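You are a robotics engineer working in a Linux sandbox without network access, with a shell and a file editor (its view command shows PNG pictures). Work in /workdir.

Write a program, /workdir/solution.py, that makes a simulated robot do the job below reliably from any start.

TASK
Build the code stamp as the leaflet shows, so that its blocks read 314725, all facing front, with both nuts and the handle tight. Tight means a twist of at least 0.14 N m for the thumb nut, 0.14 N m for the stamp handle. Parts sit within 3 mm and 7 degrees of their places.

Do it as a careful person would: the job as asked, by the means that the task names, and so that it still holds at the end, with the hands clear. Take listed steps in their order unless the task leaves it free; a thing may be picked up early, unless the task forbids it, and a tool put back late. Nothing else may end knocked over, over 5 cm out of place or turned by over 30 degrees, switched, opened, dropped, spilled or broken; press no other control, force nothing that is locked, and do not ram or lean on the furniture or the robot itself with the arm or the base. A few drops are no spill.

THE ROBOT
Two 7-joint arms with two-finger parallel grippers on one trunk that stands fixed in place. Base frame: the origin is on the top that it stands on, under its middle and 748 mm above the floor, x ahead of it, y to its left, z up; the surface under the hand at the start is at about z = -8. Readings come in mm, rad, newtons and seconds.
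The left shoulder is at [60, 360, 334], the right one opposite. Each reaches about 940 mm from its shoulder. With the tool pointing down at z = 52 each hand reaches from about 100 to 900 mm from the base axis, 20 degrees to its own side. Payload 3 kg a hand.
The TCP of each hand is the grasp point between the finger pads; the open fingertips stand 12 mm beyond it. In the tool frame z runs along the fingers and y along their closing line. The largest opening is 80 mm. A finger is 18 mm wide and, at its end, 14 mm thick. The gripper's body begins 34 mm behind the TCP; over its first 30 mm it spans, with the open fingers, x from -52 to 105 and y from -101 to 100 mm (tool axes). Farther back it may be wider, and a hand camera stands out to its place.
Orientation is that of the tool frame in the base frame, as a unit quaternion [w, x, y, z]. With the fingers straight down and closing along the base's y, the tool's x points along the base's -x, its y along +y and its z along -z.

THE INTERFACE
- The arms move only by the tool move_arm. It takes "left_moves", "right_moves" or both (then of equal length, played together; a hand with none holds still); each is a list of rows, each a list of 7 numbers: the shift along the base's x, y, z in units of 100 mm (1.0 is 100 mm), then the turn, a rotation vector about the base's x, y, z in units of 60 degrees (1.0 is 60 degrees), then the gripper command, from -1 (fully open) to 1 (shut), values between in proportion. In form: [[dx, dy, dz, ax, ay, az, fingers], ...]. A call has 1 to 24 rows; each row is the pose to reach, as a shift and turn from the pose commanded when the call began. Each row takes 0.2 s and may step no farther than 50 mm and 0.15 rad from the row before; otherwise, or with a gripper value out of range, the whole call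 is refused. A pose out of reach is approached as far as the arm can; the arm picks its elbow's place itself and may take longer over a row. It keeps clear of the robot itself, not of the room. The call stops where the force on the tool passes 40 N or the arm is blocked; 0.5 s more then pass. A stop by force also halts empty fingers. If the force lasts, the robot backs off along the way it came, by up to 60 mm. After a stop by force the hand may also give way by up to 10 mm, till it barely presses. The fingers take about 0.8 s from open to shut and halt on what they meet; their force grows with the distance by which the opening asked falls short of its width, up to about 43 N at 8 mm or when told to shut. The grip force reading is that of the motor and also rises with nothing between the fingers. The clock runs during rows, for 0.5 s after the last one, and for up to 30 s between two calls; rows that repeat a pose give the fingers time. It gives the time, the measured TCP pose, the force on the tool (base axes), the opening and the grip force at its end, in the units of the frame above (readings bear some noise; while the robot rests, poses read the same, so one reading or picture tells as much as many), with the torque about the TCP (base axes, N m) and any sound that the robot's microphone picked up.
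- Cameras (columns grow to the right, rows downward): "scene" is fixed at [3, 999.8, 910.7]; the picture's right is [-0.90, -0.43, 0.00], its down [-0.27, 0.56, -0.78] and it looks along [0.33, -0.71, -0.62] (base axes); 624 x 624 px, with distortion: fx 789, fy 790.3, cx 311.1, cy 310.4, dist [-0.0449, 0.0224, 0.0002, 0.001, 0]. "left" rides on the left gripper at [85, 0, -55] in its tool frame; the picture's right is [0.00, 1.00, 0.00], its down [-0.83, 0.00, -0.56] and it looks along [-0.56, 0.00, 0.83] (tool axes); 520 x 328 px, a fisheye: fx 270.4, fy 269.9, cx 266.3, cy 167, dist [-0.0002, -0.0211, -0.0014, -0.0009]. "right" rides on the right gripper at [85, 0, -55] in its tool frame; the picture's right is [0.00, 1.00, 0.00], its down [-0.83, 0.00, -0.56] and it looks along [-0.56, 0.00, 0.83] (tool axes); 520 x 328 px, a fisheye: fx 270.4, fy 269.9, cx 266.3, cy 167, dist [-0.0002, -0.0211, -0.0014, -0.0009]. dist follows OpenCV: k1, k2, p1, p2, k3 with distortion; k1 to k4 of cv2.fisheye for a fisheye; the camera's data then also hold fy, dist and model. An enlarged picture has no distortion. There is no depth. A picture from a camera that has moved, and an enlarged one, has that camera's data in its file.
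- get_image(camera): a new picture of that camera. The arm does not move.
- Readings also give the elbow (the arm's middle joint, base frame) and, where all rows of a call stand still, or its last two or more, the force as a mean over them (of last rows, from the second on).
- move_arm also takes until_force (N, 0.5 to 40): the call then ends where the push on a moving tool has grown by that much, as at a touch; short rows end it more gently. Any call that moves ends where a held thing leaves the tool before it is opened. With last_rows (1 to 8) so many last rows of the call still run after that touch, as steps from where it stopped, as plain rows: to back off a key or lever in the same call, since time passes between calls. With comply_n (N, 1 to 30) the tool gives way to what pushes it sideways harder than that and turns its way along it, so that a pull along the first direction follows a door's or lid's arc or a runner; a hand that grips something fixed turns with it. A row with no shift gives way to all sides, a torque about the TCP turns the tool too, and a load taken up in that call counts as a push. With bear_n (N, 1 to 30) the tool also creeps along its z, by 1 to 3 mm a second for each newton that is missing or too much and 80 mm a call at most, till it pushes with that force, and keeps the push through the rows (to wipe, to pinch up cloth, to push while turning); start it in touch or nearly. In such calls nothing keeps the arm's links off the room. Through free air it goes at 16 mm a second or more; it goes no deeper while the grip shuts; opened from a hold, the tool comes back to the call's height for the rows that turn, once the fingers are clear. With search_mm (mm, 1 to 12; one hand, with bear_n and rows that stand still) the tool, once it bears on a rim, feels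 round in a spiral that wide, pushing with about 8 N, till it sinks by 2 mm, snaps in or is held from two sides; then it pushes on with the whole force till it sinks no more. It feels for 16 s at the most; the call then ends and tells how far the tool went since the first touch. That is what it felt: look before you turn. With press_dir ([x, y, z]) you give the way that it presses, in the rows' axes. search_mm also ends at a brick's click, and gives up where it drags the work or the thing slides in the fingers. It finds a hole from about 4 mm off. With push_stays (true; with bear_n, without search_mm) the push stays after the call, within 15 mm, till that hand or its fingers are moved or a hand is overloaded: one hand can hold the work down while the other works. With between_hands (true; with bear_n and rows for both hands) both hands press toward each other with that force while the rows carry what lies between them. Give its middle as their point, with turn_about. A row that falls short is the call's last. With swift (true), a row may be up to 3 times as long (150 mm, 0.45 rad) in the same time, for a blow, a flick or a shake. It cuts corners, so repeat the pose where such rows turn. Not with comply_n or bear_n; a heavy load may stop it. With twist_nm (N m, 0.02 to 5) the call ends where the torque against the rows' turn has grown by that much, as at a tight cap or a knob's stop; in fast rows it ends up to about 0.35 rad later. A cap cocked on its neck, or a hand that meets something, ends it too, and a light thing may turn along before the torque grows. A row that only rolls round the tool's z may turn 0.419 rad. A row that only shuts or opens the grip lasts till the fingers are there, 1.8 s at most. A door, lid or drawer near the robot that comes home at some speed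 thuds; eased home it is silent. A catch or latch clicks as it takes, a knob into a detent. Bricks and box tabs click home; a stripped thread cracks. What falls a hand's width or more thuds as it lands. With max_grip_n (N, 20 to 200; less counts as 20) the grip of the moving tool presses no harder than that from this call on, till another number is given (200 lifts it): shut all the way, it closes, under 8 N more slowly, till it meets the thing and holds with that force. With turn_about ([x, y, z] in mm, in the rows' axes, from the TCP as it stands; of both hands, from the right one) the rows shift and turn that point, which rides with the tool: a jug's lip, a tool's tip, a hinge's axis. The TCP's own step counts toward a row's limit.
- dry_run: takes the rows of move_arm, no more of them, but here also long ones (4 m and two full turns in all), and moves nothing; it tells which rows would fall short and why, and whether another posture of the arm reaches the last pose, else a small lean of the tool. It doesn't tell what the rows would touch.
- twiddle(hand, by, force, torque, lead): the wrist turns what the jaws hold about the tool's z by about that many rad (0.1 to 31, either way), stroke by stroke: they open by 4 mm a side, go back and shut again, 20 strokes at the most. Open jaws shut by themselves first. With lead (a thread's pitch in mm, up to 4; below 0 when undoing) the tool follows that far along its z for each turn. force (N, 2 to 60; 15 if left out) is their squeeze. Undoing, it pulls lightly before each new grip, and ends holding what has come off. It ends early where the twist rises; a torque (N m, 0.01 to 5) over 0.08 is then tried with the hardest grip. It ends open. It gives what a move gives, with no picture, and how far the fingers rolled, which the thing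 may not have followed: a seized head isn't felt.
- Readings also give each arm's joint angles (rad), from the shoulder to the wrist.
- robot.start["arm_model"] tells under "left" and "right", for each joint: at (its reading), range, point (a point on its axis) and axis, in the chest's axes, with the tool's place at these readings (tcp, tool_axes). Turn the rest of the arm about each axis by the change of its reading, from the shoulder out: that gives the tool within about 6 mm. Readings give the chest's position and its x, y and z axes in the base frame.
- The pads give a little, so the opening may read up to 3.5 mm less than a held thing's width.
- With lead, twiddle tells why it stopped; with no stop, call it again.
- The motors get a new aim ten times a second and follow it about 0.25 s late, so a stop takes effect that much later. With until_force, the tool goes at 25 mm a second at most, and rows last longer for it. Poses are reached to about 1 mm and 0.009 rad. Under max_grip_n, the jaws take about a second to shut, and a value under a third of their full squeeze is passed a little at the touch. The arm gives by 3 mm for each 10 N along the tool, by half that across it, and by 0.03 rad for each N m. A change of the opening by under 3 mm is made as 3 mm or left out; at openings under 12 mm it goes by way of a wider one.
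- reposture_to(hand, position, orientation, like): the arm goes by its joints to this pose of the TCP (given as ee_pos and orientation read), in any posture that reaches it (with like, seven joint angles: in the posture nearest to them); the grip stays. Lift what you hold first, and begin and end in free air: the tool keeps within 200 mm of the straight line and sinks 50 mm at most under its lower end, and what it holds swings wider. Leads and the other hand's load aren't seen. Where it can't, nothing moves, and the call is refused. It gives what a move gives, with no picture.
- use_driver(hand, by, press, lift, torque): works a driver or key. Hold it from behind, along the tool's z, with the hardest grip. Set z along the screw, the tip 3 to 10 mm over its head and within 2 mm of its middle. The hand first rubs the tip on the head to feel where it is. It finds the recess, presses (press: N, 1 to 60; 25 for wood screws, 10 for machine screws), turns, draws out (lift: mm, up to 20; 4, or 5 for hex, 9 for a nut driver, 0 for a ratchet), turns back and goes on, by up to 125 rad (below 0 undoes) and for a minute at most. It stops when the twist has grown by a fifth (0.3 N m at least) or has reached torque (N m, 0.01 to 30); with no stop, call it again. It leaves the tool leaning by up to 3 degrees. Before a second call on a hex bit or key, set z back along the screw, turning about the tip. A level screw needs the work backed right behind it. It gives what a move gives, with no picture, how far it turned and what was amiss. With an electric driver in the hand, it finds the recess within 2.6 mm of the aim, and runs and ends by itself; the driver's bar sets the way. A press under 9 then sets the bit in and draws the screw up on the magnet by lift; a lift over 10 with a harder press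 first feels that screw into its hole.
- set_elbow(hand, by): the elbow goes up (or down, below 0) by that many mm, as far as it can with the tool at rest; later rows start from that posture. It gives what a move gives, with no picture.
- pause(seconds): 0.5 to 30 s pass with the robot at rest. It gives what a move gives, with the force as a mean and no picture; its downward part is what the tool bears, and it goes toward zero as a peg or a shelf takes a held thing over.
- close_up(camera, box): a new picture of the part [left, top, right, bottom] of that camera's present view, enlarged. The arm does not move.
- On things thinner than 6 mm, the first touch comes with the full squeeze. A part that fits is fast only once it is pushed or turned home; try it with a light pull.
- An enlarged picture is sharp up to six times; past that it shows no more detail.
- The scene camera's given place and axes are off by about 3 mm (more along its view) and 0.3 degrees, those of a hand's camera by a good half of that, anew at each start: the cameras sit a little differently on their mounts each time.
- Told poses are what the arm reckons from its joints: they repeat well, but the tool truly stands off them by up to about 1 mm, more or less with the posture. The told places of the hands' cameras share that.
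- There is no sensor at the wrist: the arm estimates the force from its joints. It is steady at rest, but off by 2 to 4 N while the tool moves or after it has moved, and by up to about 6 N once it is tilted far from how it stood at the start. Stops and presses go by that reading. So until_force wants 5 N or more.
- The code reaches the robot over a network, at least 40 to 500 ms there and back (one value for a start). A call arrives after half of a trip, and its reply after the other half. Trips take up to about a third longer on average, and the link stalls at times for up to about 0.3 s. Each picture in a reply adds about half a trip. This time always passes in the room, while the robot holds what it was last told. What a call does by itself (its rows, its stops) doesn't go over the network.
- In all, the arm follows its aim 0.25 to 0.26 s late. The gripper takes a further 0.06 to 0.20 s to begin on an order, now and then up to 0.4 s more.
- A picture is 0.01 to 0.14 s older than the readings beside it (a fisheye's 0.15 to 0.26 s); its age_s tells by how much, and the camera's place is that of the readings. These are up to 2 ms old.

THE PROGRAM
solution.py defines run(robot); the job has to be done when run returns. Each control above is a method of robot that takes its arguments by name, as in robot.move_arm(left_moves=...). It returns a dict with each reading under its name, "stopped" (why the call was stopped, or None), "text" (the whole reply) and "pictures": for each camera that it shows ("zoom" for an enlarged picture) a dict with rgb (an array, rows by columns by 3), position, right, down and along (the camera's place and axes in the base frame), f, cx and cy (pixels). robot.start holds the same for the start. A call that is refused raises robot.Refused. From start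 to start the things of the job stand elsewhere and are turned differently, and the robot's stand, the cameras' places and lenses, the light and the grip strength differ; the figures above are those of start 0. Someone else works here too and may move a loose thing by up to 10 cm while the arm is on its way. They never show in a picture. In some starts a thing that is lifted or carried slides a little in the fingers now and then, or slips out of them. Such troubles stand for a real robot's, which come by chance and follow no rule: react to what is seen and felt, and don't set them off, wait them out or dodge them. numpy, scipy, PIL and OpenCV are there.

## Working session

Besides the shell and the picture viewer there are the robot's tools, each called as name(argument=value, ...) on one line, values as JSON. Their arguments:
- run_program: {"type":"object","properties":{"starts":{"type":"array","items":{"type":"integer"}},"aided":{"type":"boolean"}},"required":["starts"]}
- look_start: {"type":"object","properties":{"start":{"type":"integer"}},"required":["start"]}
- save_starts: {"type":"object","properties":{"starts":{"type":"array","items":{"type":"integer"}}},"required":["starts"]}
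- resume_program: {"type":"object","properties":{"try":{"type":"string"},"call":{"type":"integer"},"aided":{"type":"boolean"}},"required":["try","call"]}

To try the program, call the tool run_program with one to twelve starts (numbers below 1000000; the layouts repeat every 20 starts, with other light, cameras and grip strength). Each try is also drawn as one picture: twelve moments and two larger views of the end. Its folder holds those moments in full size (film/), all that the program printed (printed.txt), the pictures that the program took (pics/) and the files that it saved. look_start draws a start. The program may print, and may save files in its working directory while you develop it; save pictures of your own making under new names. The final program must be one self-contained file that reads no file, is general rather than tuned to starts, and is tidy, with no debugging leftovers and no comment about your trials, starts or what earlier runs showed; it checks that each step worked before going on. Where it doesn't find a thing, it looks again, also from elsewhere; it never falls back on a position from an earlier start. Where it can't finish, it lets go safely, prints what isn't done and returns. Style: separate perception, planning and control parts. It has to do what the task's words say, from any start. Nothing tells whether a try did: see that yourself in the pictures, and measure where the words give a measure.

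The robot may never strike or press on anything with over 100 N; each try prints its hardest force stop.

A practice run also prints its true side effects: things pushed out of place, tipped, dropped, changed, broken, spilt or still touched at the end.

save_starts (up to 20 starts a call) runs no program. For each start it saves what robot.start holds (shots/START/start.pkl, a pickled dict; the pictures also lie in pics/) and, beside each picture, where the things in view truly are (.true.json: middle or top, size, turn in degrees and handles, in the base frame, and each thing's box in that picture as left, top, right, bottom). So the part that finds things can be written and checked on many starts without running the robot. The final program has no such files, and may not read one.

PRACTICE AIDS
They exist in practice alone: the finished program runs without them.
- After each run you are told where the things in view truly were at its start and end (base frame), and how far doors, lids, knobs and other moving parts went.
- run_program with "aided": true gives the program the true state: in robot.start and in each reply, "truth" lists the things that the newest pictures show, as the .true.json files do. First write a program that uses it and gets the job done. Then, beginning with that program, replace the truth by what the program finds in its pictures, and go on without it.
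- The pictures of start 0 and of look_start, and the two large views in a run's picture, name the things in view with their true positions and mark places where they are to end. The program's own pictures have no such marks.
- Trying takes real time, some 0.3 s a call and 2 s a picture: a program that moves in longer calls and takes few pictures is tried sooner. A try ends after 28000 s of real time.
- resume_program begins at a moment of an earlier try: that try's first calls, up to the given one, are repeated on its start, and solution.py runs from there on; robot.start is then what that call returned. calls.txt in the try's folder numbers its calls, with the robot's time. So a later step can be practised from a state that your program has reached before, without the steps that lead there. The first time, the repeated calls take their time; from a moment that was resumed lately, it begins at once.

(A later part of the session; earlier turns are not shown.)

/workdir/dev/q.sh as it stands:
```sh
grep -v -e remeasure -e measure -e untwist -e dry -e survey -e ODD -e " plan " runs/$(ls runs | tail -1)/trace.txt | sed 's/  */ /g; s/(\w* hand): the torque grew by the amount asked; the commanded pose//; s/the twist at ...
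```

```bash
cd /workdir && cat src/60_job.py
```

```text
# ----------------------------------------------------------------------------
# The job
# ----------------------------------------------------------------------------

ATTEMPTS = 16
SEATED = 2.5    # the most that a part in its place may seem to stand too high

# Torques (N m). Those to turn up to lie well over the 0.14 asked for, as they are only roughly felt.
SEATING_TORQUE, FINAL_TORQUE, PROOF_TORQUE = 0.26, 0.42, 0.16

# The plate overhangs the blocks, so one nut screwed home alone levers it off the other post.
# Screwed parts are first run down to this height over their seats, and tightened afterwards.
SLACK = 1.1

# Camera stances (distance, slant, lean) for pictures of the board, of one part and of the stamp.
WIDE = [(330, 30, 0), (330, 15, 15), (330, 42, -12), (400, 42, -12)]
CLOSE = [(150, 28, 0), (175, 40, -8), (210, 48, -15), (190, 10, 20)]
OVERHEAD = [(210, 25, 0), (240, 15, 10)]

# The middles of the stretches of board that one wide picture covers, in the frame's axes.
TILES = [(x, y) for y in (0, 120, -110) for x in (0, -240, 240)]


def surround(shape, pose, margin=12.0):
    """Points that enclose a shape with some room to spare."""
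    return pose(shape.middle + (shape.corners - shape.middle) * (1 + margin / shape.radius))


def tile_at(x, y):
    return Box([x - 150, y - 125, TABLE_Z], [x + 150, y + 125, 75])


class Cell:
    """The robot at the bench: moves one arm at a time over it and keeps the bench's map true."""

    def __init__(self, robot):
        link = Link(robot)
        self.arms = [Arm(link, "left"), Arm(link, "right")]
        self.arm, self.bench = self.arms[1], None
        self.load = None        # the part in the fingers and the grip on it
        self.last_seen = None   # where the part being fitted was last
        self.shunned = None     # an arm that couldn't get at it
        self.frame_in_doubt = False
        self.rng = np.random.default_rng(0)     # so that a second attempt differs from the first
        self.whim = np.zeros(3)                 # the side of a part that this attempt would rather not grip from

    def terrain(self, but=()):
        frame = self.bench.frame
        columns = [(arm.shoulder, 100) for arm in self.arms] + [(np.zeros(3), 75)]
        return Terrain(frame, [(frame, BENCH), *self.bench.things(but)], columns)

    def load_points(self):
        return [self.load[1].tool.local(self.load[0].shape.corners)] if self.load else []

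    def way(self, pose, terrain, after=()):
        """Waypoints to a pose, following on those given, that the arm can take; or None."""
        arm = self.arm
        paths = routes(arm, terrain, after[-1] if after else arm.aim, pose, self.load_points())
        return next((path for path in paths if arm.reaches([*after, *path])), None)

    def go(self, pose):
        """Moves to a pose: over the bench once that is known, and straight and high up before."""
        arm = self.arm
        path = self.way(pose, self.terrain()) if self.bench else [arm.aim.at_height(max(arm.aim.p[2], 320)), pose]
        if path is None:
            raise Setback("there is no clear way for the arm")
        arm.move(*path, step=25.0 if self.load else 40.0)

    def untangle(self, tolerated=45):
        """Near its base an arm twists up and runs out of joint travel; this undoes that."""
        arm = self.arm
        if arm.twist >= tolerated:
            try:
                self.go(arm.hub)
            except Setback:
                arm.follow(paced([arm.aim, arm.aim.at_height(HUB[2] + 50)], 40))
            arm.untwist()

    def use(self, arm):
        """Parks the arm at work and takes the other."""
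        if arm is not self.arm:
            self.untangle()
            self.go(self.arm.rest)
            self.arm.raise_elbow()
            if self.bench:
                self.bench.move_frame(self.bench.frame.shifted(arm.offset - self.arm.offset))
            self.arm = arm
            self.untangle(tolerated=0)

    def find_frame(self):
        """The frame's rough pose, from above the space in front of the robot."""
        arm = self.arm
        arm.set_opening(80)
        for x, y in ((300, 0), (300, 120), (300, -120), (400, 0), (220, 0)):
            centre, above = np.array([x, y, 25.0]), Pose(tool_axes(0), [max(x - 50, 250), y, 320])
            self.go(above)
            frame = find_frame(arm.look(centre + [[-130, -230, 0], [-130, 230, 0], [160, 0, 0]]), centre)
            if frame is not None:
                return frame
        raise Setback("the stamp frame wasn't found")

    def refind_frame(self):
        """Measures the frame afresh, as the board that it sits on may have been shifted."""
        bench, old = self.bench, self.bench.frame
        self.arm.set_opening(80)
        pictures = [self.view(old.p, surround(FRAME, old, 40), OVERHEAD)]
        pictures.append(self.view(old.p, surround(FRAME, old, 40), OVERHEAD, pictures))
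        frame, quality = measure_stamp(pictures, old, bench.fitted)
        if quality > PLAUSIBLE:
            bench.move_frame(frame)
        self.frame_in_doubt = False

    def calibrate(self):
        """Finds how the camera sits on the hand: from four sides of the frame, and by a touch."""
        arm, frame = self.arm, self.bench.frame
        arm.correction, pictures = Pose(), []
        arm.set_opening(80)
        self.untangle()
        for yaw in (0, 60, 120, 180):
            self.go(Pose(tool_axes(frame.yaw + 90 + arm.sense * yaw), frame([0, 0, 85])))
            pictures.append(arm.look(np.vstack([frame(FRAME.corners), arm.pose([[0, 55, -12], [0, -55, -12]])])))
        frame, support, mount = fit(FRAME, frame, pictures, stiffness(3, (0.15, 0.15, 1)), 6, calibrate=True)
        if support < PLAUSIBLE:
            raise Setback("the stamp frame isn't seen clearly")
        arm.white = board_white(pictures[0], frame)

        arm.set_opening(0)
        top = Pose(tool_axes(frame.yaw + 90 + arm.sense * 90), frame([0, 0, FINGER_TIP]))
        self.go(top.raised(10))
        if arm.feel(top.raised(-6), force=7, step=0.8) < 1:
            raise Setback("the stamp frame wasn't felt")
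        error = arm.pose.p[2] - top.p[2]
        arm.move(top.raised(80))
        arm.set_opening(80)
        arm.correction = mount @ Pose(p=(arm.mount @ mount).R.T @ [0, 0, -error])
        self.bench.move_frame(frame.raised(error))

    def view(self, target, points, stances, unlike=()):
        """A picture of the points round a target, from another side than the pictures `unlike`."""
        arm, terrain = self.arm, self.terrain()
        others = [(pose, shape) for pose, shape in self.bench.things() if shape.distance(pose.local(target)) > 3]

        def hidden(pose):
            sight = unit(pose(arm.mount.p) - target)
            return any(shape.blocks(place.local([target]), sight[None] @ place.R)[0] for place, shape in others)

        def fresh(pose):
            return all(angle_between(pose(arm.mount.p) - target, seen.camera.p - target) > 17 for seen in unlike)

        self.untangle()
        poses = viewpoints(arm, terrain, target, stances, self.rng.uniform(-10, 10))
        for pose in islice(filter(fresh, sorted(poses, key=hidden)), 24):
            if path := self.way(pose, terrain):
                arm.move(*path)
                return arm.look(points)
        self.shunned = arm
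        raise Setback(f"the {arm.side} camera can't get a view")

    def survey(self, x, y, unlike=()):
        """Looks for parts on a stretch of the board; gives the picture."""
        frame, tile = self.bench.frame, tile_at(x, y)
        self.arm.set_opening(80)
        picture = self.view(frame([x, y, BOARD_Z]), frame(tile.hulls[0]), WIDE, unlike)
        self.bench.survey(picture, tile)
        return picture

    def inspect(self, part, sighting, again=True):
        """Measures a part that has been sighted, again if it shows off centre; gives whether it is there."""
        bench, near = self.bench, sighting(part.shape.middle)
        self.use(self.arm_for(near, part))
        bench.presume(part, sighting)
        points = np.vstack([surround(part.shape, part.pose, 22), near + 34 * LOWER_BALL, near + 28 * UP])
        stances = [(distance + 40 * (part.kind is PLATES), *angles) for distance, *angles in CLOSE]
        pictures = [self.view(near, points, stances)]
        pictures.append(self.view(near, points, stances, pictures))
        pose, quality = measure(part, pictures, part.pose, bench.level_at(near), bench.things(but=[part]))
        if part.digit and pose.tilt < 30:
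            digit, forward, score = max((read_block(picture, pose) for picture in pictures), key=lambda read: read[2])
            quality *= digit == part.digit and score > LEGIBLE
            pose = pose @ Pose(turn("z", 0 if forward else 180))
        if quality < PLAUSIBLE:
            bench.forget(part)
            return again and quality > 0.28 and pose.gap_to(sighting)[0] > 15 and self.inspect(part, pose, False)
        bench.pin(part, pose)
        self.last_seen = part.middle
        return True

    def arm_for(self, place, part):
        """The arm that best gets at a place; if it can be, one that also reaches the part's goal."""
        def leeway(arm, point):
            reach = np.linalg.norm((point - arm.shoulder)[:2])
            return min(reach - 310, 920 - reach)

        arms = [arm for arm in self.arms if arm is not self.shunned]
        arms = [arm for arm in arms if min(leeway(arm, place), leeway(arm, self.bench.goal(part).p)) > 0] or arms
        if self.arm in arms and leeway(self.arm, place) > 60:
            return self.arm
        return max(arms, key=lambda arm: leeway(arm, place))

    def find(self, part):
        """Finds and measures a part: outwards from where it was last seen, then from other sides."""
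        bench = self.bench
        near = np.clip(bench.frame.local(self.last_seen)[:2], [-300, -100], [300, 120])
        seen = {tile: [] for tile in sorted([tuple(near), *TILES], key=lambda tile: np.linalg.norm(tile - near))}
        for tile in list(seen) * 2:
            self.use(self.arm_for(bench.frame([*tile, 0]), part))
            seen[tile].append(self.survey(*tile, seen[tile]))
            while sightings := bench.candidates(part, tile_at(*tile)):
                if self.inspect(part, sightings[0]):
                    return
        raise Defeat(f"the {part.name} wasn't found")


class Assembly(Cell):
    """Puts the stamp together, part by part."""

    def __init__(self, robot):
        super().__init__(robot)
        self.tight = set()

    def prepare(self):
        """Finds the frame, calibrates both cameras on it and takes stock of the parts."""
        left, right = self.arms
        self.use(left)
        self.bench = Bench(self.find_frame())
        self.calibrate()
        self.survey(240, 0)
        by_left = self.bench.frame.p
        self.use(right)
        self.calibrate()
        right.offset = self.bench.frame.p - by_left
        self.bench.match_hues(self.survey(-240, 0))
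        self.survey(0, 0)
        return True

    def bias(self, grip):
        return self.whim @ grip.tool.R[:, 0] + self.rng.uniform(0, 0.3)

    def first_reachable(self, transfers, part):
        """The cheapest transfer, give or take a little, that the arm can carry out."""
        arm, terrain = self.arm, self.terrain(but=[part])
        transfers = sorted(transfers, key=lambda transfer: transfer.cost + self.bias(transfer.grip))
        picks, places = {}, 0
        for transfer in transfers:
            pick = arm.aim if self.load else part.pose @ transfer.grip.tool
            attitude = pick.R.tobytes()
            if attitude not in picks and len(picks) < 12:
                picks[attitude] = self.way(pick, terrain)
            if picks.get(attitude) and places < 12:
                places += 1
                if self.way(transfer.target @ transfer.grip.tool, terrain, picks[attitude]):
                    return transfer
        return None

    def plan(self, part):
        """Straight to the part's place if there is a way, else to a clearing first."""
        self.untangle()
        arm, terrain = self.arm, self.terrain(but=[part])
        for tactic, margin in TACTICS:
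            if transfer := self.first_reachable(tactic(arm, terrain, part, margin), part):
                self.shunned = None
                return transfer
        self.shunned = arm
        raise Setback(f"the {arm.side} hand finds no way to move it")

    def reach_round(self, part, grip):
        """Brings the open fingers round a part, after a last look at it."""
        arm, bench = self.arm, self.bench
        arm.set_opening(grip.opening)
        for tolerance in (1.2, 1.8, 2.5):
            tool = part.pose @ grip.tool
            self.go(clear_of(bench.frame, tool.shifted(30 * way_out(tool))))
            picture = arm.look(surround(part.shape, part.pose))
            pose, quality = remeasure(part, picture, part.pose, bench.things(but=[part]))
            if quality < PLAUSIBLE or part.pose.gap_to(pose)[1] > 6:
                raise Setback("it isn't where it was")
            shift = pose.p - part.pose.p
            steady = np.linalg.norm(shift) < tolerance
            bench.pin(part, part.pose.shifted(shift / 2 if steady else shift))
            if steady:
                break
        else:
            raise Setback("its place can't be made out")
        tool = part.pose @ grip.tool
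        arm.follow(paced([arm.aim, tool.shifted(30 * way_out(tool)), tool], 8), until_force=8)
        if arm.pose.gap_to(tool)[0] > 2.5:
            raise Setback("the fingers met something on the way down")

    def pick(self, part, grip):
        arm = self.arm
        self.reach_round(part, grip)
        self.load = part, replace(grip, tool=part.pose.inverse() @ arm.pose)
        arm.set_opening(0)
        self.bench.forget(part)
        self.check_hold()
        arm.move(arm.aim.raised(12), step=3)

    def check_hold(self):
        if not self.arm.holds(self.load[1]):
            raise Setback("it isn't between the fingers")

    def measure_load(self):
        """Looks how the part sits in the fingers now."""
        part, grip = self.load
        self.check_hold()
        picture = self.arm.look(surround(part.shape, (self.arm.pose @ grip.tool.inverse()).raised(-4), 16))
        held, quality = measure_held(part, picture, grip.tool.inverse(), self.bench.things(but=[part]))
        if quality < PLAUSIBLE:
            raise Setback("it doesn't sit in the fingers as it should")
        grip.tool = held.inverse()

    def measure_seat(self, tool):
        """Looks again at what the held part goes onto, from beside the pose in which it is let go."""
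        arm, bench, (part, grip) = self.arm, self.bench, self.load
        frame, above = bench.frame, clear_of(bench.frame, tool, self.load_points())
        if part.kind.pitch:
            thread = THREADS[part.place.p[0]]
            self.go(peering(arm, above, frame(thread.middle)))
            found, quality = measure_thread(thread, arm.look(surround(thread, frame, 20)), frame)
        else:
            self.go(above.shifted(45 * frame.R[:, 1]))
            hiders = [*bench.things(but=[FRAME, part]), (arm.pose @ grip.tool.inverse(), part.shape)]
            prior = stiffness((2, 2, 0.05), (0.02, 0.02, 0.2))
            found, quality, _ = fit(FRAME, frame, [arm.look(frame(FRAME.corners))], prior, 3, None, hiders)
        if quality < (CONVINCING if part.kind.pitch else 0.3):
            self.frame_in_doubt = True
            raise Setback("the frame isn't where it was")
        bench.move_frame(found)

    def let_go(self):
        arm, (part, grip) = self.arm, self.load
        self.bench.pin(part, arm.pose @ grip.tool.inverse())
        self.last_seen = part.middle
        arm.set_opening(grip.opening)
        self.load = None

    def back_off(self):
        arm, frame = self.arm, self.bench.frame
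        if clear_of(frame, arm.aim.raised(-40)).p[2] > arm.aim.p[2] - 39:
            free = arm.aim.shifted(30 * way_out(arm.aim))
            arm.move(free, clear_of(frame, free), step=15)

    def set_down(self, target):
        """Lowers the held part onto the board; with more room if it isn't seen how it is held."""
        arm, grip = self.arm, self.load[1]
        doubt = 1 + grip.play / 2
        self.go((target @ grip.tool).raised(30))
        try:
            self.measure_load()
        except Setback:
            self.check_hold()
            doubt = 8
        tool = target @ grip.tool
        arm.move(tool.raised(6 + 2 * doubt), step=8)
        arm.feel(tool.raised(-doubt), force=6, step=1.5)
        self.let_go()
        self.back_off()

    def insert(self, target):
        """Lowers the held part into its place; feels round a little if it lands on a rim."""
        arm, (part, grip) = self.arm, self.load
        bench, entry = self.bench, part.kind.entry
        spin = bench.goal(part).inverse() @ target
        self.measure_seat(target @ grip.tool)
        self.go((bench.goal(part) @ spin @ grip.tool).raised(entry + 8))
        for offset in ((0, 0), (0, 0), (0.9, 0), (-0.9, 0), (0, 0.9), (0, -0.9)):
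            self.measure_load()
            tool = bench.goal(part) @ Pose(p=[*offset, 0]) @ spin @ grip.tool
            arm.move(tool.raised(entry + 2), step=2)
            short = arm.feel(tool.raised(-2), force=6, step=1.1) - 2
            self.check_hold()
            if short < (entry - 1.5 if part.kind.pitch else 1.5):
                return self.let_go()
            arm.move(arm.aim.at_height(tool.p[2] + entry + 8), step=4)
        self.frame_in_doubt = True
        raise Setback("it doesn't go into its place")

    def thread_height(self, part):
        """How high a screwed part still stands over its seat, from a look between the fingers."""
        goal = self.bench.goal(part)
        guess = Pose(part.pose.R, goal.p).at_height(part.pose.p[2])
        picture = self.arm.look(surround(part.shape, guess))
        pose, quality = measure_on_axis(part, picture, guess, self.bench.things(but=[part]))
        if quality < PLAUSIBLE:
            raise Setback("it isn't seen on its thread")
        self.bench.pin(part, pose)
        return pose.p[2] - goal.p[2]

    def run_down(self, part):
        """Screws the part between the open fingers down until it nearly touches the plate."""
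        pitch, stopped = part.kind.pitch, None
        for _ in range(8):
            height = self.thread_height(part)
            if height < (SEATED if stopped else SLACK + 0.4):
                return
            if stopped:
                raise Setback(f"it doesn't run down its thread: {stopped}")
            turns, stopped = self.arm.twiddle(min((height - SLACK) / pitch, 2.4), pitch, torque=SEATING_TORQUE)
            self.bench.pin(part, part.pose.raised(-turns * pitch))
        raise Setback("it doesn't follow its thread")

    def tighten(self, part):
        """Turns a screwed part to its seat, nips it up, feels that it is tight and looks that it is home."""
        self.regrip(part)
        arm, start, opening = self.arm, self.arm.aim, self.arm.opening
        for attempt in range(4):
            if attempt or part not in self.tight:
                arm.twiddle(2, part.kind.pitch, torque=SEATING_TORQUE)
                arm.move(*sweep(arm, arm.aim, start))
            arm.set_opening(0)
            arm.turn_against(SEATING_TORQUE)
            arm.turn_against(FINAL_TORQUE)
            if any(arm.proof_torque(opening) > PROOF_TORQUE for _ in range(10)):
                break
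        else:
            raise Setback("it doesn't come tight")
        arm.move(*sweep(arm, arm.aim, start))
        if self.thread_height(part) > SEATED:
            raise Setback("it jams short of its seat")
        self.back_off()
        self.tight.add(part)
        return True

    def regrip(self, part):
        """Brings the open fingers round a part that sits on its thread."""
        self.use(self.arm_for(part.middle, part))
        self.untangle()
        terrain = self.terrain(but=[part])
        self.bench.pin(part, Pose(self.bench.frame.R, part.pose.p))
        grips = [replace(grip, cost=grip.cost + self.whim @ grip.tool.R[:, 0]) for grip in square_grips(part, [0])]
        for grip in islice(free_grips(self.arm, terrain, part, grips, 1), 8):
            if self.way(part.pose @ grip.tool, terrain):
                return self.reach_round(part, grip)
        self.shunned = self.arm
        raise Setback("the hand can't get at it")

    def sits(self, part, pose, high=SEATED):
        """Whether a pose is the part's place, or at most `high` mm above it."""
        goal = self.bench.goal(part)
        spins = [goal @ Pose(turn("z", spin)) for spin in SPINS[part.kind]]
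        angle = pose.tilt if part.kind.pitch else min(spin.gap_to(pose)[1] for spin in spins)
        offset = pose.p - goal.p
        return np.linalg.norm(offset[:2]) < (6 if part.kind.pitch else 2.5) and -2.5 < offset[2] < high and angle < 6

    def seen_in_place(self, part, picture):
        """The part's pose if the picture shows it in its place and the right way round, else None."""
        pose, quality = remeasure(part, picture, part.pose, self.bench.things(but=[part]))
        if part.digit:
            *reading, score = read_block(picture, pose)
            quality *= reading == [part.digit, True] or score < LEGIBLE
        return pose if quality > PLAUSIBLE and self.sits(part, pose) else None

    def confirm(self, part):
        pose = self.seen_in_place(part, self.arm.look(surround(part.shape, part.pose)))
        if pose is None:
            raise Setback("it isn't seen in its place")
        self.bench.fix(part, pose)

    def proofread(self):
        """Looks over the row of blocks once more before the plate hides it."""
        frame = self.bench.frame
        self.arm.set_opening(80)
        picture = self.view(frame(15 * UP), surround(FRAME, frame), OVERHEAD)
        for part in [part for part in self.bench.fitted if self.seen_in_place(part, picture) is None]:
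            self.bench.doubt(part)
        return True

    def put_aside(self):
        """Sets the held part down on the board: in good order, or else just as it is held."""
        arm, (part, grip), terrain = self.arm, self.load, self.terrain()
        arm.move(clear_of(self.bench.frame, arm.aim, self.load_points()), step=10)
        held = arm.aim @ grip.tool.inverse()
        transfers = (self.first_reachable(set_downs_at(arm, terrain, part.kind, grip, wanted), part) for wanted in range(3))
        transfer = next(filter(None, transfers), None)
        spot = min(clearings(terrain, part.kind), key=lambda spot: np.linalg.norm(spot - held.p), default=None)
        if spot is None:
            raise Defeat(f"there is no room to put the {part.name} down")
        lowest = np.vstack([held(part.shape.corners), arm.aim(finger_points(grip.opening))])[:, 2].min()
        self.set_down(transfer.target if transfer else Pose(held.R, spot).raised(held.p[2] - lowest))

    def recover(self):
        """Gets the hand empty and the arm clear of the work, in its plain posture, after a setback."""
        arm = self.arm
        for _ in range(4):
            try:
                arm.lose_aim()
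                if self.load and arm.holds(self.load[1]):
                    self.put_aside()
                elif self.load:
                    self.last_seen = arm.pose.p
                    arm.set_opening(max(arm.gap, self.load[1].width) + 8)
                    self.load = None
                self.back_off()
                return self.untangle(tolerated=0)
            except Setback as setback:
                print(f"While clearing the hand: {setback}")
        if self.load:
            raise Defeat(f"the {self.load[0].name} can't be put down")

    def install(self, part):
        """Takes a part one step nearer to its place; gives whether it has got there."""
        threaded = part.kind.pitch > 0
        self.find(part)
        if self.sits(part, part.pose, part.kind.entry - 1 if threaded else SEATED):
            if not threaded:
                self.bench.fix(part, part.pose)
                return True
            self.bench.align(part, part.pose)
            self.regrip(part)
        else:
            transfer = self.plan(part)
            self.pick(part, transfer.grip)
            if not transfer.final:
                self.set_down(transfer.target)
                return False
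            self.insert(transfer.target)
            if threaded and (transfer.grip.slanted or hardship(self.arm, self.arm.aim) > 0.5):
                self.back_off()
                self.regrip(part)
        if threaded:
            self.run_down(part)
        self.back_off()
        self.confirm(part)
        return True

    def persist(self, step, *parts):
        """Repeats a step until it has worked."""
        title = " ".join([step.__name__, *(f"the {part.name}" for part in parts)])
        self.last_seen = next((part.middle for part in parts if part.pose is not None), HUB)
        self.shunned, self.whim = None, np.zeros(3)
        for _ in range(ATTEMPTS):
            try:
                if self.frame_in_doubt:
                    self.refind_frame()
                if step(*parts):
                    return
            except (Setback, ValueError, cv2.error) as setback:
                print(f"Trying to {title}: {setback}")
                self.whim = self.rng.uniform(-0.5, 0.5, 3)
                if self.bench:
                    self.recover()
        raise Defeat(f"all attempts to {title} failed")

    def build(self):
        self.persist(self.prepare)
        *blocks, plate, left_nut, right_nut, handle = self.bench.wanted
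        for block in blocks:
            self.persist(self.install, block)
        self.persist(self.proofread)
        for part in (*blocks, plate, left_nut, right_nut):
            if part not in self.bench.fitted:
                self.persist(self.install, part)
        for nut in (right_nut, left_nut) * 2:
            self.persist(self.tighten, nut)
        self.persist(self.install, handle)
        self.persist(self.tighten, handle)

    def undone(self):
        """What is still to do, in words."""
        if self.bench is None:
            return ["no part is fitted"]
        return [f"the {part.name} isn't {'tight' if part in self.bench.fitted else 'fitted'}"
                for part in self.bench.wanted if part not in (self.tight if part.kind.pitch else self.bench.fitted)]

    def withdraw(self):
        """Leaves the hands empty and away from the work."""
        if self.load:
            self.arm.feel(self.arm.aim.at_height(self.bench.level), force=6, step=2)
            self.let_go()
        if self.bench:
            self.back_off()
        self.untangle()
        self.go(self.arm.rest)


def run(robot):
    assembly = Assembly(robot)
    for stage in (assembly.build, assembly.withdraw):
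        try:
            stage()
        except Exception as reason:
            print(f"Stopped: {reason}.")
    undone = assembly.undone()
    print(f"Not done: {'; '.join(undone)}." if undone else f"The stamp is built and reads {CODE}.")
```

run_program(starts=[160,161,162,163,164,165,166,167,168,169,170,171])

```text
start 160: the program ran to its end; ended at 1356 s after 646 calls; force stops 0; side effects: none; picture: runs/050_start160/film.png
truly, at the start (base frame, mm): number one block middle [394.0, 313.0, 20.0], turned -101.0 degrees; number two block middle [336.0, 376.0, 20.0], turned -101.0 degrees; number three block middle [374.0, 215.0, 20.0], turned -101.0 degrees; number four block middle [316.0, 278.0, 20.0], turned -101.0 degrees; number five block middle [404.0, 362.0, 20.0], turned -101.0 degrees; number seven block middle [306.0, 229.0, 20.0], turned -101.0 degrees; back plate middle [328.0, -164.0, 24.0], turned -101.0 degrees; thumb nut middle [254.0, -77.0, 12.0], turned -101.0 degrees; thumb nut middle [242.0, -136.0, 12.0], turned -101.0 degrees; stamp handle middle [227.0, -209.0, 40.0], turned -101.0 degrees; leaflet middle [619.0, 12.0, 125.0], turned -101.0 degrees; red t-shirt middle [511.0, 553.0, 29.0], its own corners (two of the hem, then the upper outer ends) [[446.0, 572.0, -2.0], [504.0, 554.0, -2.0], [526.0, 458.0, -1.0], [467.0, 625.0, -3.0]], the middle of its top edge [606.0, 509.0, -2.0], 19% lying open; returns basket middle [518.0, 543.0, 25.0], turned -101.0 degrees; stamp kit board middle [354.0, 66.0, 6.0], turned -101.0 degrees; number zero block middle [384.0, 264.0, 20.0], turned -101.0 degrees; stamp frame middle [325.0, 72.0, 33.0], turned -101.0 degrees
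truly, at the end (base frame, mm): number one block middle [331.0, 101.0, 22.0], turned -102.0 degrees; number two block middle [319.0, 42.0, 22.0], turned -102.0 degrees; number three block middle [335.0, 121.0, 22.0], turned -101.0 degrees; number four block middle [327.0, 82.0, 22.0], turned -102.0 degrees; number five block middle [314.0, 23.0, 22.0], turned -102.0 degrees; number seven block middle [323.0, 62.0, 22.0], turned -102.0 degrees; back plate middle [325.0, 71.0, 48.0], turned -102.0 degrees; thumb nut middle [310.0, 0.0, 54.0], turned 39.0 degrees; thumb nut middle [340.0, 145.0, 54.0], turned -153.0 degrees; stamp handle middle [325.0, 71.0, 82.0], turned -29.0 degrees
The stamp is built and reads 314725.

start 161: the program ran to its end; ended at 1378 s after 756 calls; force stops 0; side effects: none; picture: runs/050_start161/film.png
truly, at the start (base frame, mm): number one block middle [402.0, 236.0, 28.0], turned -99.0 degrees; number two block middle [341.0, 297.0, 28.0], turned -99.0 degrees; number three block middle [385.0, 137.0, 28.0], turned -99.0 degrees; number four block middle [324.0, 198.0, 28.0], turned -99.0 degrees; number five block middle [410.0, 285.0, 28.0], turned -99.0 degrees; number seven block middle [316.0, 149.0, 28.0], turned -99.0 degrees; back plate middle [352.0, -242.0, 31.0], turned -99.0 degrees; thumb nut middle [275.0, -159.0, 19.0], turned -99.0 degrees; thumb nut middle [265.0, -218.0, 19.0], turned -99.0 degrees; stamp handle middle [301.0, -305.0, 28.0], turned 3.0 degrees; leaflet middle [636.0, -57.0, 132.0], turned -99.0 degrees; red t-shirt middle [510.0, 480.0, 36.0], its own corners (two of the hem, then the upper outer ends) [[444.0, 497.0, 5.0], [503.0, 481.0, 5.0], [529.0, 385.0, 7.0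], [464.0, 551.0, 5.0]], the middle of its top edge [607.0, 440.0, 5.0], 19% lying open; returns basket middle [517.0, 470.0, 32.0], turned -99.0 degrees; number zero block middle [393.0, 187.0, 28.0], turned -99.0 degrees; stamp kit board middle [370.0, -12.0, 14.0], turned -99.0 degrees; stamp frame middle [341.0, -7.0, 40.0], turned -99.0 degrees
truly, at the end (base frame, mm): number one block middle [346.0, 22.0, 30.0], turned -100.0 degrees; number two block middle [336.0, -37.0, 30.0], turned -100.0 degrees; number three block middle [349.0, 42.0, 30.0], turned -99.0 degrees; number four block middle [342.0, 2.0, 30.0], turned -100.0 degrees; number five block middle [332.0, -57.0, 30.0], turned -100.0 degrees; number seven block middle [339.0, -17.0, 30.0], turned -100.0 degrees; back plate middle [342.0, -8.0, 55.0], turned -100.0 degrees; thumb nut middle [353.0, 65.0, 61.0], turned -114.0 degrees; thumb nut middle [328.0, -80.0, 61.0], turned 55.0 degrees; stamp handle middle [342.0, -8.0, 89.0], turned 147.0 degrees
Trying to install the block 2: the right arm was stopped: stopped in row 5 (right hand): the held thing left the tool; the commanded pose is now the measured one
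The stamp is built and reads 314725.

start 162: the program ran to its end; ended at 1326 s after 683 calls; force stops 0; side effects: none; picture: runs/050_start162/film.png
truly, at the start (base frame, mm): number one block middle [335.0, 179.0, 18.0], turned -92.0 degrees; number two block middle [268.0, 232.0, 18.0], turned -92.0 degrees; number three block middle [331.0, 79.0, 18.0], turned -92.0 degrees; number four block middle [263.0, 132.0, 18.0], turned -92.0 degrees; number five block middle [337.0, 229.0, 18.0], turned -92.0 degrees; number seven block middle [261.0, 82.0, 18.0], turned -92.0 degrees; back plate middle [345.0, -302.0, 22.0], turned -92.0 degrees; thumb nut middle [258.0, -228.0, 10.0], turned -92.0 degrees; thumb nut middle [270.0, -308.0, 10.0], turned 93.0 degrees; stamp handle middle [252.0, -363.0, 38.0], turned -92.0 degrees; leaflet middle [604.0, -83.0, 123.0], turned -92.0 degrees; number zero block middle [333.0, 129.0, 18.0], turned -92.0 degrees; number six block middle [265.0, 182.0, 18.0], turned -92.0 degrees; stamp frame middle [305.0, -70.0, 31.0], turned -92.0 degrees; stamp kit board middle [335.0, -71.0, 4.0], turned -92.0 degrees
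truly, at the end (base frame, mm): number one block middle [306.0, -40.0, 20.0], turned -92.0 degrees; number two block middle [303.0, -100.0, 20.0], turned -93.0 degrees; number three block middle [307.0, -20.0, 20.0], turned -93.0 degrees; number four block middle [305.0, -60.0, 20.0], turned -93.0 degrees; number five block middle [303.0, -120.0, 20.0], turned -93.0 degrees; number seven block middle [304.0, -80.0, 20.0], turned -93.0 degrees; back plate middle [305.0, -70.0, 45.0], turned -93.0 degrees; thumb nut middle [301.0, -144.0, 51.0], turned 52.0 degrees; thumb nut middle [308.0, 4.0, 52.0], turned 9.0 degrees; stamp handle middle [305.0, -71.0, 80.0], turned -70.0 degrees
The stamp is built and reads 314725.

start 163: the program ran to its end; ended at 1501 s after 764 calls; force stops 0; side effects: none; picture: runs/050_start163/film.png
truly, at the start (base frame, mm): number one block middle [392.0, 309.0, 19.0], turned -101.0 degrees; number two block middle [333.0, 372.0, 19.0], turned -101.0 degrees; number three block middle [373.0, 211.0, 19.0], turned -101.0 degrees; number four block middle [314.0, 274.0, 19.0], turned -101.0 degrees; number five block middle [402.0, 358.0, 19.0], turned -101.0 degrees; number seven block middle [304.0, 225.0, 19.0], turned -101.0 degrees; back plate middle [329.0, -167.0, 22.0], turned -101.0 degrees; thumb nut middle [254.0, -81.0, 10.0], turned -101.0 degrees; thumb nut middle [243.0, -140.0, 10.0], turned -101.0 degrees; stamp handle middle [246.0, -223.0, 19.0], turned -101.0 degrees; leaflet middle [613.0, 11.0, 123.0], turned -101.0 degrees; red t-shirt middle [507.0, 550.0, 27.0], its own corners (two of the hem, then the upper outer ends) [[442.0, 570.0, -4.0], [501.0, 551.0, -4.0], [523.0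, 455.0, -2.0], [463.0, 622.0, -4.0]], the middle of its top edge [603.0, 507.0, -4.0], 19% lying open; returns basket middle [514.0, 540.0, 23.0], turned -101.0 degrees; number six block middle [324.0, 323.0, 19.0], turned -101.0 degrees; number zero block middle [383.0, 260.0, 19.0], turned -101.0 degrees; stamp kit board middle [354.0, 62.0, 5.0], turned -101.0 degrees
truly, at the end (base frame, mm): number one block middle [330.0, 98.0, 21.0], turned -101.0 degrees; number two block middle [319.0, 39.0, 21.0], turned -102.0 degrees; number three block middle [334.0, 117.0, 21.0], turned -101.0 degrees; number four block middle [326.0, 78.0, 21.0], turned -101.0 degrees; number five block middle [315.0, 19.0, 21.0], turned -102.0 degrees; number seven block middle [322.0, 58.0, 21.0], turned -101.0 degrees; back plate middle [325.0, 68.0, 46.0], turned -102.0 degrees; thumb nut middle [339.0, 140.0, 53.0], turned -34.0 degrees; thumb nut middle [310.0, -5.0, 52.0], turned 10.0 degrees; stamp handle middle [325.0, 67.0, 80.0], turned -127.0 degrees
The stamp is built and reads 314725.

start 164: the program ran to its end; ended at 1299 s after 627 calls; force stops 0; side effects: none; picture: runs/050_start164/film.png
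truly, at the start (base frame, mm): number one block middle [272.0, 182.0, 25.0], turned -85.0 degrees; number two block middle [198.0, 226.0, 25.0], turned -85.0 degrees; number three block middle [280.0, 82.0, 25.0], turned -85.0 degrees; number four block middle [207.0, 126.0, 25.0], turned -85.0 degrees; number five block middle [268.0, 231.0, 25.0], turned -85.0 degrees; number seven block middle [211.0, 76.0, 25.0], turned -85.0 degrees; back plate middle [342.0, -294.0, 29.0], turned -85.0 degrees; thumb nut middle [247.0, -232.0, 17.0], turned -85.0 degrees; thumb nut middle [252.0, -292.0, 17.0], turned -85.0 degrees; stamp handle middle [258.0, -366.0, 45.0], turned -85.0 degrees; leaflet middle [573.0, -53.0, 130.0], turned -85.0 degrees; number zero block middle [276.0, 132.0, 25.0], turned -85.0 degrees; number six block middle [202.0, 176.0, 25.0], turned -85.0 degrees; red t-shirt middle [316.0, 445.0, 34.0], its own corners (two of the hem, then the upper outer ends) [[249.0, 446.0, 3.0], [310.0, 444.0, 3.0], [358.0, 358.0, 4.0], [254.0, 502.0, 2.0]], the middle of its top edge [420.0, 430.0, 3.0], 19% lying open; returns basket middle [326.0, 437.0, 30.0], turned -85.0 degrees
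truly, at the end (base frame, mm): number one block middle [271.0, -40.0, 27.0], turned -85.0 degrees; number two block middle [275.0, -99.0, 27.0], turned -86.0 degrees; number three block middle [269.0, -20.0, 27.0], turned -86.0 degrees; number four block middle [272.0, -60.0, 27.0], turned -86.0 degrees; number five block middle [277.0, -119.0, 27.0], turned -85.0 degrees; number seven block middle [274.0, -79.0, 27.0], turned -85.0 degrees; back plate middle [274.0, -69.0, 53.0], turned -86.0 degrees; thumb nut middle [267.0, 4.0, 59.0], turned -139.0 degrees; thumb nut middle [279.0, -143.0, 58.0], turned 46.0 degrees; stamp handle middle [274.0, -69.0, 87.0], turned -45.0 degrees
The stamp is built and reads 314725.

start 165: the program ran to its end; ended at 1425 s after 642 calls; force stops 0; side effects: none; picture: runs/050_start165/film.png
truly, at the start (base frame, mm): number one block middle [303.0, 259.0, 27.0], turned -79.0 degrees; number two block middle [225.0, 295.0, 27.0], turned -79.0 degrees; number three block middle [322.0, 161.0, 27.0], turned -79.0 degrees; number four block middle [244.0, 197.0, 27.0], turned -79.0 degrees; number five block middle [311.0, 291.0, 27.0], turned 96.0 degrees; number seven block middle [253.0, 148.0, 27.0], turned -79.0 degrees; back plate middle [423.0, -206.0, 31.0], turned -79.0 degrees; thumb nut middle [321.0, -155.0, 19.0], turned -79.0 degrees; thumb nut middle [332.0, -214.0, 19.0], turned -79.0 degrees; stamp handle middle [346.0, -287.0, 47.0], turned -79.0 degrees; leaflet middle [614.0, 109.0, 132.0], turned -79.0 degrees; red t-shirt middle [320.0, 526.0, 36.0], its own corners (two of the hem, then the upper outer ends) [[252.0, 519.0, 5.0], [313.0, 524.0, 5.0], [370.0, 444.0, 6.0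], [252.0, 576.0, 4.0]], the middle of its top edge [425.0, 522.0, 5.0], 19% lying open; returns basket middle [330.0, 519.0, 32.0], turned -79.0 degrees; number zero block middle [313.0, 210.0, 27.0], turned -79.0 degrees; stamp frame middle [330.0, 10.0, 40.0], turned -79.0 degrees; stamp kit board middle [360.0, 16.0, 13.0], turned -79.0 degrees
truly, at the end (base frame, mm): number one block middle [324.0, 40.0, 29.0], turned -80.0 degrees; number two block middle [336.0, -19.0, 29.0], turned -80.0 degrees; number three block middle [321.0, 60.0, 29.0], turned -79.0 degrees; number four block middle [328.0, 20.0, 29.0], turned -79.0 degrees; number five block middle [340.0, -39.0, 29.0], turned -80.0 degrees; number seven block middle [332.0, 1.0, 29.0], turned -79.0 degrees; back plate middle [331.0, 10.0, 55.0], turned -80.0 degrees; thumb nut middle [344.0, -62.0, 60.0], turned 36.0 degrees; thumb nut middle [317.0, 83.0, 61.0], turned -80.0 degrees; stamp handle middle [331.0, 10.0, 89.0], turned -56.0 degrees
The stamp is built and reads 314725.

start 166: the program ran to its end; ended at 1480 s after 711 calls; force stops 0; side effects: none; picture: runs/050_start166/film.png
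truly, at the start (base frame, mm): number one block middle [314.0, 232.0, 24.0], turned -90.0 degrees; number two block middle [244.0, 281.0, 24.0], turned -90.0 degrees; number three block middle [314.0, 132.0, 24.0], turned -90.0 degrees; number four block middle [244.0, 181.0, 24.0], turned -90.0 degrees; number five block middle [314.0, 282.0, 24.0], turned -90.0 degrees; number seven block middle [244.0, 131.0, 24.0], turned -90.0 degrees; back plate middle [345.0, -248.0, 27.0], turned -90.0 degrees; thumb nut middle [255.0, -179.0, 15.0], turned -90.0 degrees; thumb nut middle [259.0, -225.0, 15.0], turned 26.0 degrees; stamp handle middle [275.0, -330.0, 24.0], turned 64.0 degrees; leaflet middle [590.0, -37.0, 128.0], turned -89.0 degrees; number zero block middle [314.0, 182.0, 24.0], turned -90.0 degrees; red t-shirt middle [379.0, 490.0, 32.0], its own corners (two of the hem, then the upper outer ends) [[312.0, 496.0, 1.0], [373.0, 490.0, 1.0], [414.0, 400.0, 3.0], [322.0, 552.0, 1.0]], the middle of its top edge [482.0, 467.0, 1.0], 19% lying open; number six block middle [244.0, 231.0, 24.0], turned -90.0 degrees; returns basket middle [388.0, 482.0, 28.0], turned -90.0 degrees; stamp kit board middle [324.0, -18.0, 10.0], turned -90.0 degrees
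truly, at the end (base frame, mm): number one block middle [294.0, 12.0, 26.0], turned -90.0 degrees; number two block middle [294.0, -48.0, 25.0], turned -90.0 degrees; number three block middle [294.0, 32.0, 26.0], turned -90.0 degrees; number four block middle [294.0, -8.0, 26.0], turned -90.0 degrees; number five block middle [294.0, -68.0, 26.0], turned -90.0 degrees; number seven block middle [294.0, -28.0, 26.0], turned -90.0 degrees; back plate middle [295.0, -18.0, 51.0], turned -90.0 degrees; thumb nut middle [294.0, 56.0, 57.0], turned 70.0 degrees; thumb nut middle [294.0, -92.0, 57.0], turned 162.0 degrees; stamp handle middle [295.0, -19.0, 85.0], turned 103.0 degrees
The stamp is built and reads 314725.

start 167: the program ran to its end; ended at 1569 s after 736 calls; force stops 0; side effects: none; picture: runs/050_start167/film.png
truly, at the start (base frame, mm): number one block middle [315.0, 337.0, 24.0], turned -98.0 degrees; number two block middle [253.0, 397.0, 24.0], turned -98.0 degrees; number three block middle [301.0, 238.0, 24.0], turned -98.0 degrees; number four block middle [239.0, 298.0, 24.0], turned -98.0 degrees; number five block middle [322.0, 387.0, 24.0], turned -98.0 degrees; number seven block middle [232.0, 248.0, 24.0], turned -98.0 degrees; back plate middle [277.0, -142.0, 28.0], turned -98.0 degrees; thumb nut middle [198.0, -60.0, 16.0], turned -98.0 degrees; thumb nut middle [190.0, -120.0, 16.0], turned -98.0 degrees; stamp handle middle [179.0, -194.0, 44.0], turned -98.0 degrees; leaflet middle [557.0, 50.0, 129.0], turned -98.0 degrees; red t-shirt middle [418.0, 584.0, 33.0], its own corners (two of the hem, then the upper outer ends) [[352.0, 600.0, 2.0], [411.0, 585.0, 2.0], [439.0, 490.0, 3.0], [370.0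, 653.0, 1.0]], the middle of its top edge [515.0, 546.0, 2.0], 19% lying open; number six block middle [246.0, 347.0, 24.0], turned -98.0 degrees; number zero block middle [308.0, 288.0, 24.0], turned -98.0 degrees; returns basket middle [425.0, 574.0, 29.0], turned -98.0 degrees; stamp kit board middle [290.0, 88.0, 10.0], turned -98.0 degrees
truly, at the end (base frame, mm): number one block middle [264.0, 122.0, 26.0], turned -98.0 degrees; number two block middle [256.0, 62.0, 26.0], turned -99.0 degrees; number three block middle [267.0, 142.0, 26.0], turned -98.0 degrees; number four block middle [262.0, 102.0, 26.0], turned -98.0 degrees; number five block middle [253.0, 43.0, 26.0], turned -98.0 degrees; number seven block middle [258.0, 82.0, 26.0], turned -98.0 degrees; back plate middle [261.0, 92.0, 52.0], turned -99.0 degrees; thumb nut middle [249.0, 19.0, 58.0], turned -12.0 degrees; thumb nut middle [271.0, 165.0, 58.0], turned 80.0 degrees; stamp handle middle [261.0, 92.0, 86.0], turned -106.0 degrees
The stamp is built and reads 314725.

start 168: the program ran to its end; ended at 1521 s after 753 calls; force stops 0; side effects: none; picture: runs/050_start168/film.png
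truly, at the start (base frame, mm): number one block middle [279.0, 231.0, 20.0], turned -90.0 degrees; number two block middle [210.0, 281.0, 20.0], turned -90.0 degrees; number three block middle [279.0, 131.0, 20.0], turned -90.0 degrees; number four block middle [209.0, 181.0, 20.0], turned -90.0 degrees; number five block middle [280.0, 281.0, 20.0], turned -90.0 degrees; number seven block middle [209.0, 131.0, 20.0], turned -90.0 degrees; back plate middle [306.0, -250.0, 24.0], turned -90.0 degrees; thumb nut middle [216.0, -179.0, 12.0], turned -90.0 degrees; thumb nut middle [216.0, -239.0, 12.0], turned -90.0 degrees; stamp handle middle [216.0, -314.0, 40.0], turned -90.0 degrees; leaflet middle [557.0, -21.0, 125.0], turned -90.0 degrees; red t-shirt middle [347.0, 488.0, 29.0], its own corners (two of the hem, then the upper outer ends) [[280.0, 495.0, -3.0], [341.0, 488.0, -2.0], [381.0, 398.0, -1.0], [291.0, 551.0, -3.0]], the middle of its top edge [449.0, 464.0, -2.0], 19% lying open; returns basket middle [356.0, 480.0, 25.0], turned -90.0 degrees; stamp kit board middle [288.0, -20.0, 6.0], turned -90.0 degrees; stamp frame middle [258.0, -19.0, 33.0], turned -90.0 degrees; number zero block middle [279.0, 181.0, 20.0], turned -90.0 degrees
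truly, at the end (base frame, mm): back plate middle [258.0, -18.0, 48.0], turned -91.0 degrees; thumb nut middle [257.0, -93.0, 53.0], turned -59.0 degrees; thumb nut middle [259.0, 55.0, 54.0], turned -63.0 degrees; stamp handle middle [258.0, -19.0, 82.0], turned -30.0 degrees
Trying to install the right thumb nut: it isn't between the fingers
The stamp is built and reads 314725.

start 169: the program ran to its end; ended at 1468 s after 683 calls; force stops 0; side effects: none; picture: runs/050_start169/film.png
truly, at the start (base frame, mm): number one block middle [341.0, 336.0, 20.0], turned -103.0 degrees; number two block middle [285.0, 401.0, 20.0], turned -103.0 degrees; number three block middle [318.0, 239.0, 20.0], turned -103.0 degrees; number four block middle [262.0, 304.0, 20.0], turned -103.0 degrees; number five block middle [353.0, 385.0, 20.0], turned -103.0 degrees; number seven block middle [250.0, 255.0, 20.0], turned -103.0 degrees; back plate middle [259.0, -138.0, 23.0], turned -103.0 degrees; thumb nut middle [188.0, -49.0, 11.0], turned -103.0 degrees; thumb nut middle [174.0, -107.0, 11.0], turned -103.0 degrees; stamp handle middle [157.0, -180.0, 39.0], turned -103.0 degrees; leaflet middle [555.0, 28.0, 124.0], turned -103.0 degrees; number six block middle [273.0, 352.0, 20.0], turned -103.0 degrees; number zero block middle [330.0, 287.0, 20.0], turned -103.0 degrees; red t-shirt middle [466.0, 572.0, 28.0], its own corners (two of the hem, then the upper outer ends) [[401.0, 594.0, -3.0], [459.0, 574.0, -3.0], [478.0, 476.0, -1.0], [425.0, 646.0, -3.0]], the middle of its top edge [560.0, 525.0, -3.0], 19% lying open; returns basket middle [472.0, 562.0, 24.0], turned -103.0 degrees; stamp kit board middle [293.0, 91.0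, 6.0], turned -103.0 degrees
truly, at the end (base frame, mm): number one block middle [270.0, 126.0, 22.0], turned -104.0 degrees; number two block middle [256.0, 68.0, 22.0], turned -104.0 degrees; number three block middle [275.0, 146.0, 22.0], turned -104.0 degrees; number four block middle [266.0, 107.0, 22.0], turned -104.0 degrees; number five block middle [252.0, 49.0, 22.0], turned -103.0 degrees; number seven block middle [261.0, 87.0, 22.0], turned -104.0 degrees; back plate middle [264.0, 97.0, 47.0], turned -104.0 degrees; thumb nut middle [281.0, 169.0, 53.0], turned 105.0 degrees; thumb nut middle [246.0, 25.0, 53.0], turned 99.0 degrees; stamp handle middle [264.0, 97.0, 81.0], turned -123.0 degrees
Trying to install the left thumb nut: it isn't between the fingers
The stamp is built and reads 314725.

start 170: the program ran to its end; ended at 1746 s after 761 calls; force stops 0; side effects: none; picture: runs/050_start170/film.png
truly, at the start (base frame, mm): number one block middle [325.0, 313.0, 20.0], turned -87.0 degrees; number two block middle [253.0, 360.0, 20.0], turned -87.0 degrees; number three block middle [329.0, 213.0, 20.0], turned -87.0 degrees; number four block middle [257.0, 260.0, 20.0], turned -87.0 degrees; number five block middle [323.0, 363.0, 20.0], turned -87.0 degrees; number seven block middle [260.0, 210.0, 20.0], turned -87.0 degrees; back plate middle [376.0, -165.0, 24.0], turned -87.0 degrees; thumb nut middle [283.0, -99.0, 12.0], turned -87.0 degrees; thumb nut middle [286.0, -159.0, 12.0], turned -87.0 degrees; stamp handle middle [289.0, -234.0, 40.0], turned -87.0 degrees; leaflet middle [616.0, 76.0, 125.0], turned -87.0 degrees; red t-shirt middle [380.0, 574.0, 29.0], its own corners (two of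 the hem, then the upper outer ends) [[312.0, 577.0, -3.0], [373.0, 574.0, -2.0], [418.0, 485.0, -1.0], [320.0, 634.0, -3.0]], the middle of its top edge [483.0, 555.0, -2.0], 19% lying open; returns basket middle [389.0, 566.0, 25.0], turned -87.0 degrees; stamp kit board middle [346.0, 64.0, 6.0], turned -87.0 degrees; stamp frame middle [316.0, 62.0, 33.0], turned -87.0 degrees; number zero block middle [327.0, 263.0, 20.0], turned -87.0 degrees
truly, at the end (base frame, mm): number one block middle [315.0, 92.0, 22.0], turned -88.0 degrees; number two block middle [317.0, 32.0, 22.0], turned -88.0 degrees; number three block middle [314.0, 113.0, 22.0], turned -87.0 degrees; number four block middle [316.0, 73.0, 22.0], turned -87.0 degrees; number five block middle [318.0, 12.0, 22.0], turned -87.0 degrees; number seven block middle [316.0, 52.0, 22.0], turned -87.0 degrees; back plate middle [316.0, 63.0, 47.0], turned -87.0 degrees; thumb nut middle [313.0, 136.0, 53.0], turned 114.0 degrees; thumb nut middle [319.0, -12.0, 53.0], turned 89.0 degrees; stamp handle middle [316.0, 63.0, 82.0], turned -59.0 degrees
Trying to install the block 2: it isn't between the fingers
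The stamp is built and reads 314725.

start 171: the program ran to its end; ended at 1294 s after 681 calls; force stops 0; side effects: none; picture: runs/050_start171/film.png
truly, at the start (base frame, mm): number one block middle [359.0, 182.0, 27.0], turned -93.0 degrees; number two block middle [292.0, 236.0, 27.0], turned -93.0 degrees; number three block middle [354.0, 82.0, 27.0], turned -93.0 degrees; number four block middle [287.0, 136.0, 27.0], turned -93.0 degrees; number five block middle [363.0, 253.0, 27.0], turned 176.0 degrees; number seven block middle [284.0, 86.0, 27.0], turned -93.0 degrees; back plate middle [363.0, -299.0, 31.0], turned -93.0 degrees; thumb nut middle [277.0, -224.0, 19.0], turned -93.0 degrees; thumb nut middle [273.0, -284.0, 19.0], turned -93.0 degrees; stamp handle middle [269.0, -359.0, 47.0], turned -93.0 degrees; leaflet middle [625.0, -83.0, 132.0], turned -93.0 degrees; number zero block middle [356.0, 132.0, 27.0], turned -93.0 degrees; stamp frame middle [326.0, -66.0, 40.0], turned -93.0 degrees; number six block middle [289.0, 186.0, 27.0], turned -93.0 degrees; stamp kit board middle [355.0, -68.0, 13.0], turned -93.0 degrees; red t-shirt middle [440.0, 436.0, 36.0], its own corners (two of the hem, then the upper outer ends) [[373.0, 447.0, 5.0], [433.0, 437.0, 5.0], [469.0, 345.0, 6.0], [386.0, 502.0, 4.0]], the middle of its top edge [540.0, 407.0, 5.0], 19% lying open
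truly, at the end (base frame, mm): number one block middle [327.0, -36.0, 29.0], turned -93.0 degrees; number two block middle [324.0, -96.0, 29.0], turned -93.0 degrees; number three block middle [328.0, -16.0, 29.0], turned -93.0 degrees; number four block middle [326.0, -56.0, 29.0], turned -93.0 degrees; number five block middle [323.0, -116.0, 29.0], turned -93.0 degrees; number seven block middle [324.0, -76.0, 29.0], turned -93.0 degrees; back plate middle [326.0, -66.0, 55.0], turned -94.0 degrees; thumb nut middle [321.0, -140.0, 61.0], turned -18.0 degrees; thumb nut middle [330.0, 8.0, 61.0], turned -95.0 degrees; stamp handle middle [326.0, -66.0, 89.0], turned -68.0 degrees
The stamp is built and reads 314725.
```

```bash
cd /workdir && cp -r src bak/src_050 && cat dev/tight.py && ls runs/050_start168 && for s in 160 161 162 163 164 165 166 167 168 169 170 171; do echo "== $s: $(grep -c SETBACK runs/050_start$s/trace.txt) setbacks;" $(grep -o 'STATIC <[-0-9.]*>' runs/050_start$s/trace.txt | sed 's/STATIC //' | tr '\n' ' '); done
```

```text
import sys,re,glob
for f in sorted(glob.glob(f'runs/{sys.argv[1]}_start*/trace.txt')):
    out=[];on=False
    for l in open(f):
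        if '=====' in l:
            on='tighten' in l
            if on: out.append('| '+l.split()[4][0].upper())
        elif 'UNDO' in l: on=False
        elif on and ' twiddle ' in l: out.append('T'+re.search(r'rolled: ([-\d.]+)',l)[1][:3]+('*' if 'twist at' in l else ''))
        elif on and ' move_arm ' in l: m=re.search(r'row (\d+)',l); out.append(m[1] if m else '-')
        elif on and 'STATIC' in l: out.append(l.split('STATIC')[1].strip())
    gf=re.findall(r'gf([\d.]+)',open(f).read())
    print(f.split('/')[1][9:],'gf',gf[-1],' '.join(out))
calls.txt
film
film.png
lens.pkl
log.pkl
pics
printed.txt
solution.py
states.pkl
trace.txt
== 160: 0 setbacks; <0.02> <0.00> <0.09> <0.19> <0.23> <0.18> <0.04> <-0.00> <0.03> <0.17> <0.19>
== 161: 1 setbacks; <0.29> <0.28> <0.35> <0.25> <0.22>
== 162: 0 setbacks; <0.14> <0.13> <0.14> <0.12> <0.08> <0.06> <0.00> <0.06> <0.14> <0.27> <0.21> <-0.01> <-0.10> <0.15> <0.26> <0.16> <0.14> <0.15> <0.16> <0.24>
== 163: 0 setbacks; <0.13> <0.16> <0.14> <0.13> <0.16> <0.25> <0.45> <0.21> <0.18>
== 164: 0 setbacks; <0.21> <0.24> <0.47> <0.37> <0.21>
== 165: 0 setbacks; <0.19> <0.15> <0.21> <0.44> <0.22> <0.25>
== 166: 0 setbacks; <0.24> <0.46> <0.55> <0.41> <0.19>
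== 167: 0 setbacks; <0.27> <0.27> <0.37> <0.30> <0.21>
== 168: 1 setbacks; <0.16> <0.23> <0.24> <0.04> <0.21> <0.20> <0.07> <0.57>
== 169: 1 setbacks; <0.20> <0.27> <0.02> <0.18> <0.06> <0.18> <0.33>
== 170: 1 setbacks; <0.13> <0.10> <0.05> <0.10> <0.17> <0.31> <0.30> <0.25> <0.23>
== 171: 0 setbacks; <0.11> <0.09> <0.08> <0.04> <0.01> <0.06> <0.15> <0.17> <0.15> <0.23> <-0.02> <0.16> <0.27> <0.07> <0.05> <0.01> <0.01> <0.02> <0.15> <0.21> <0.41>
```

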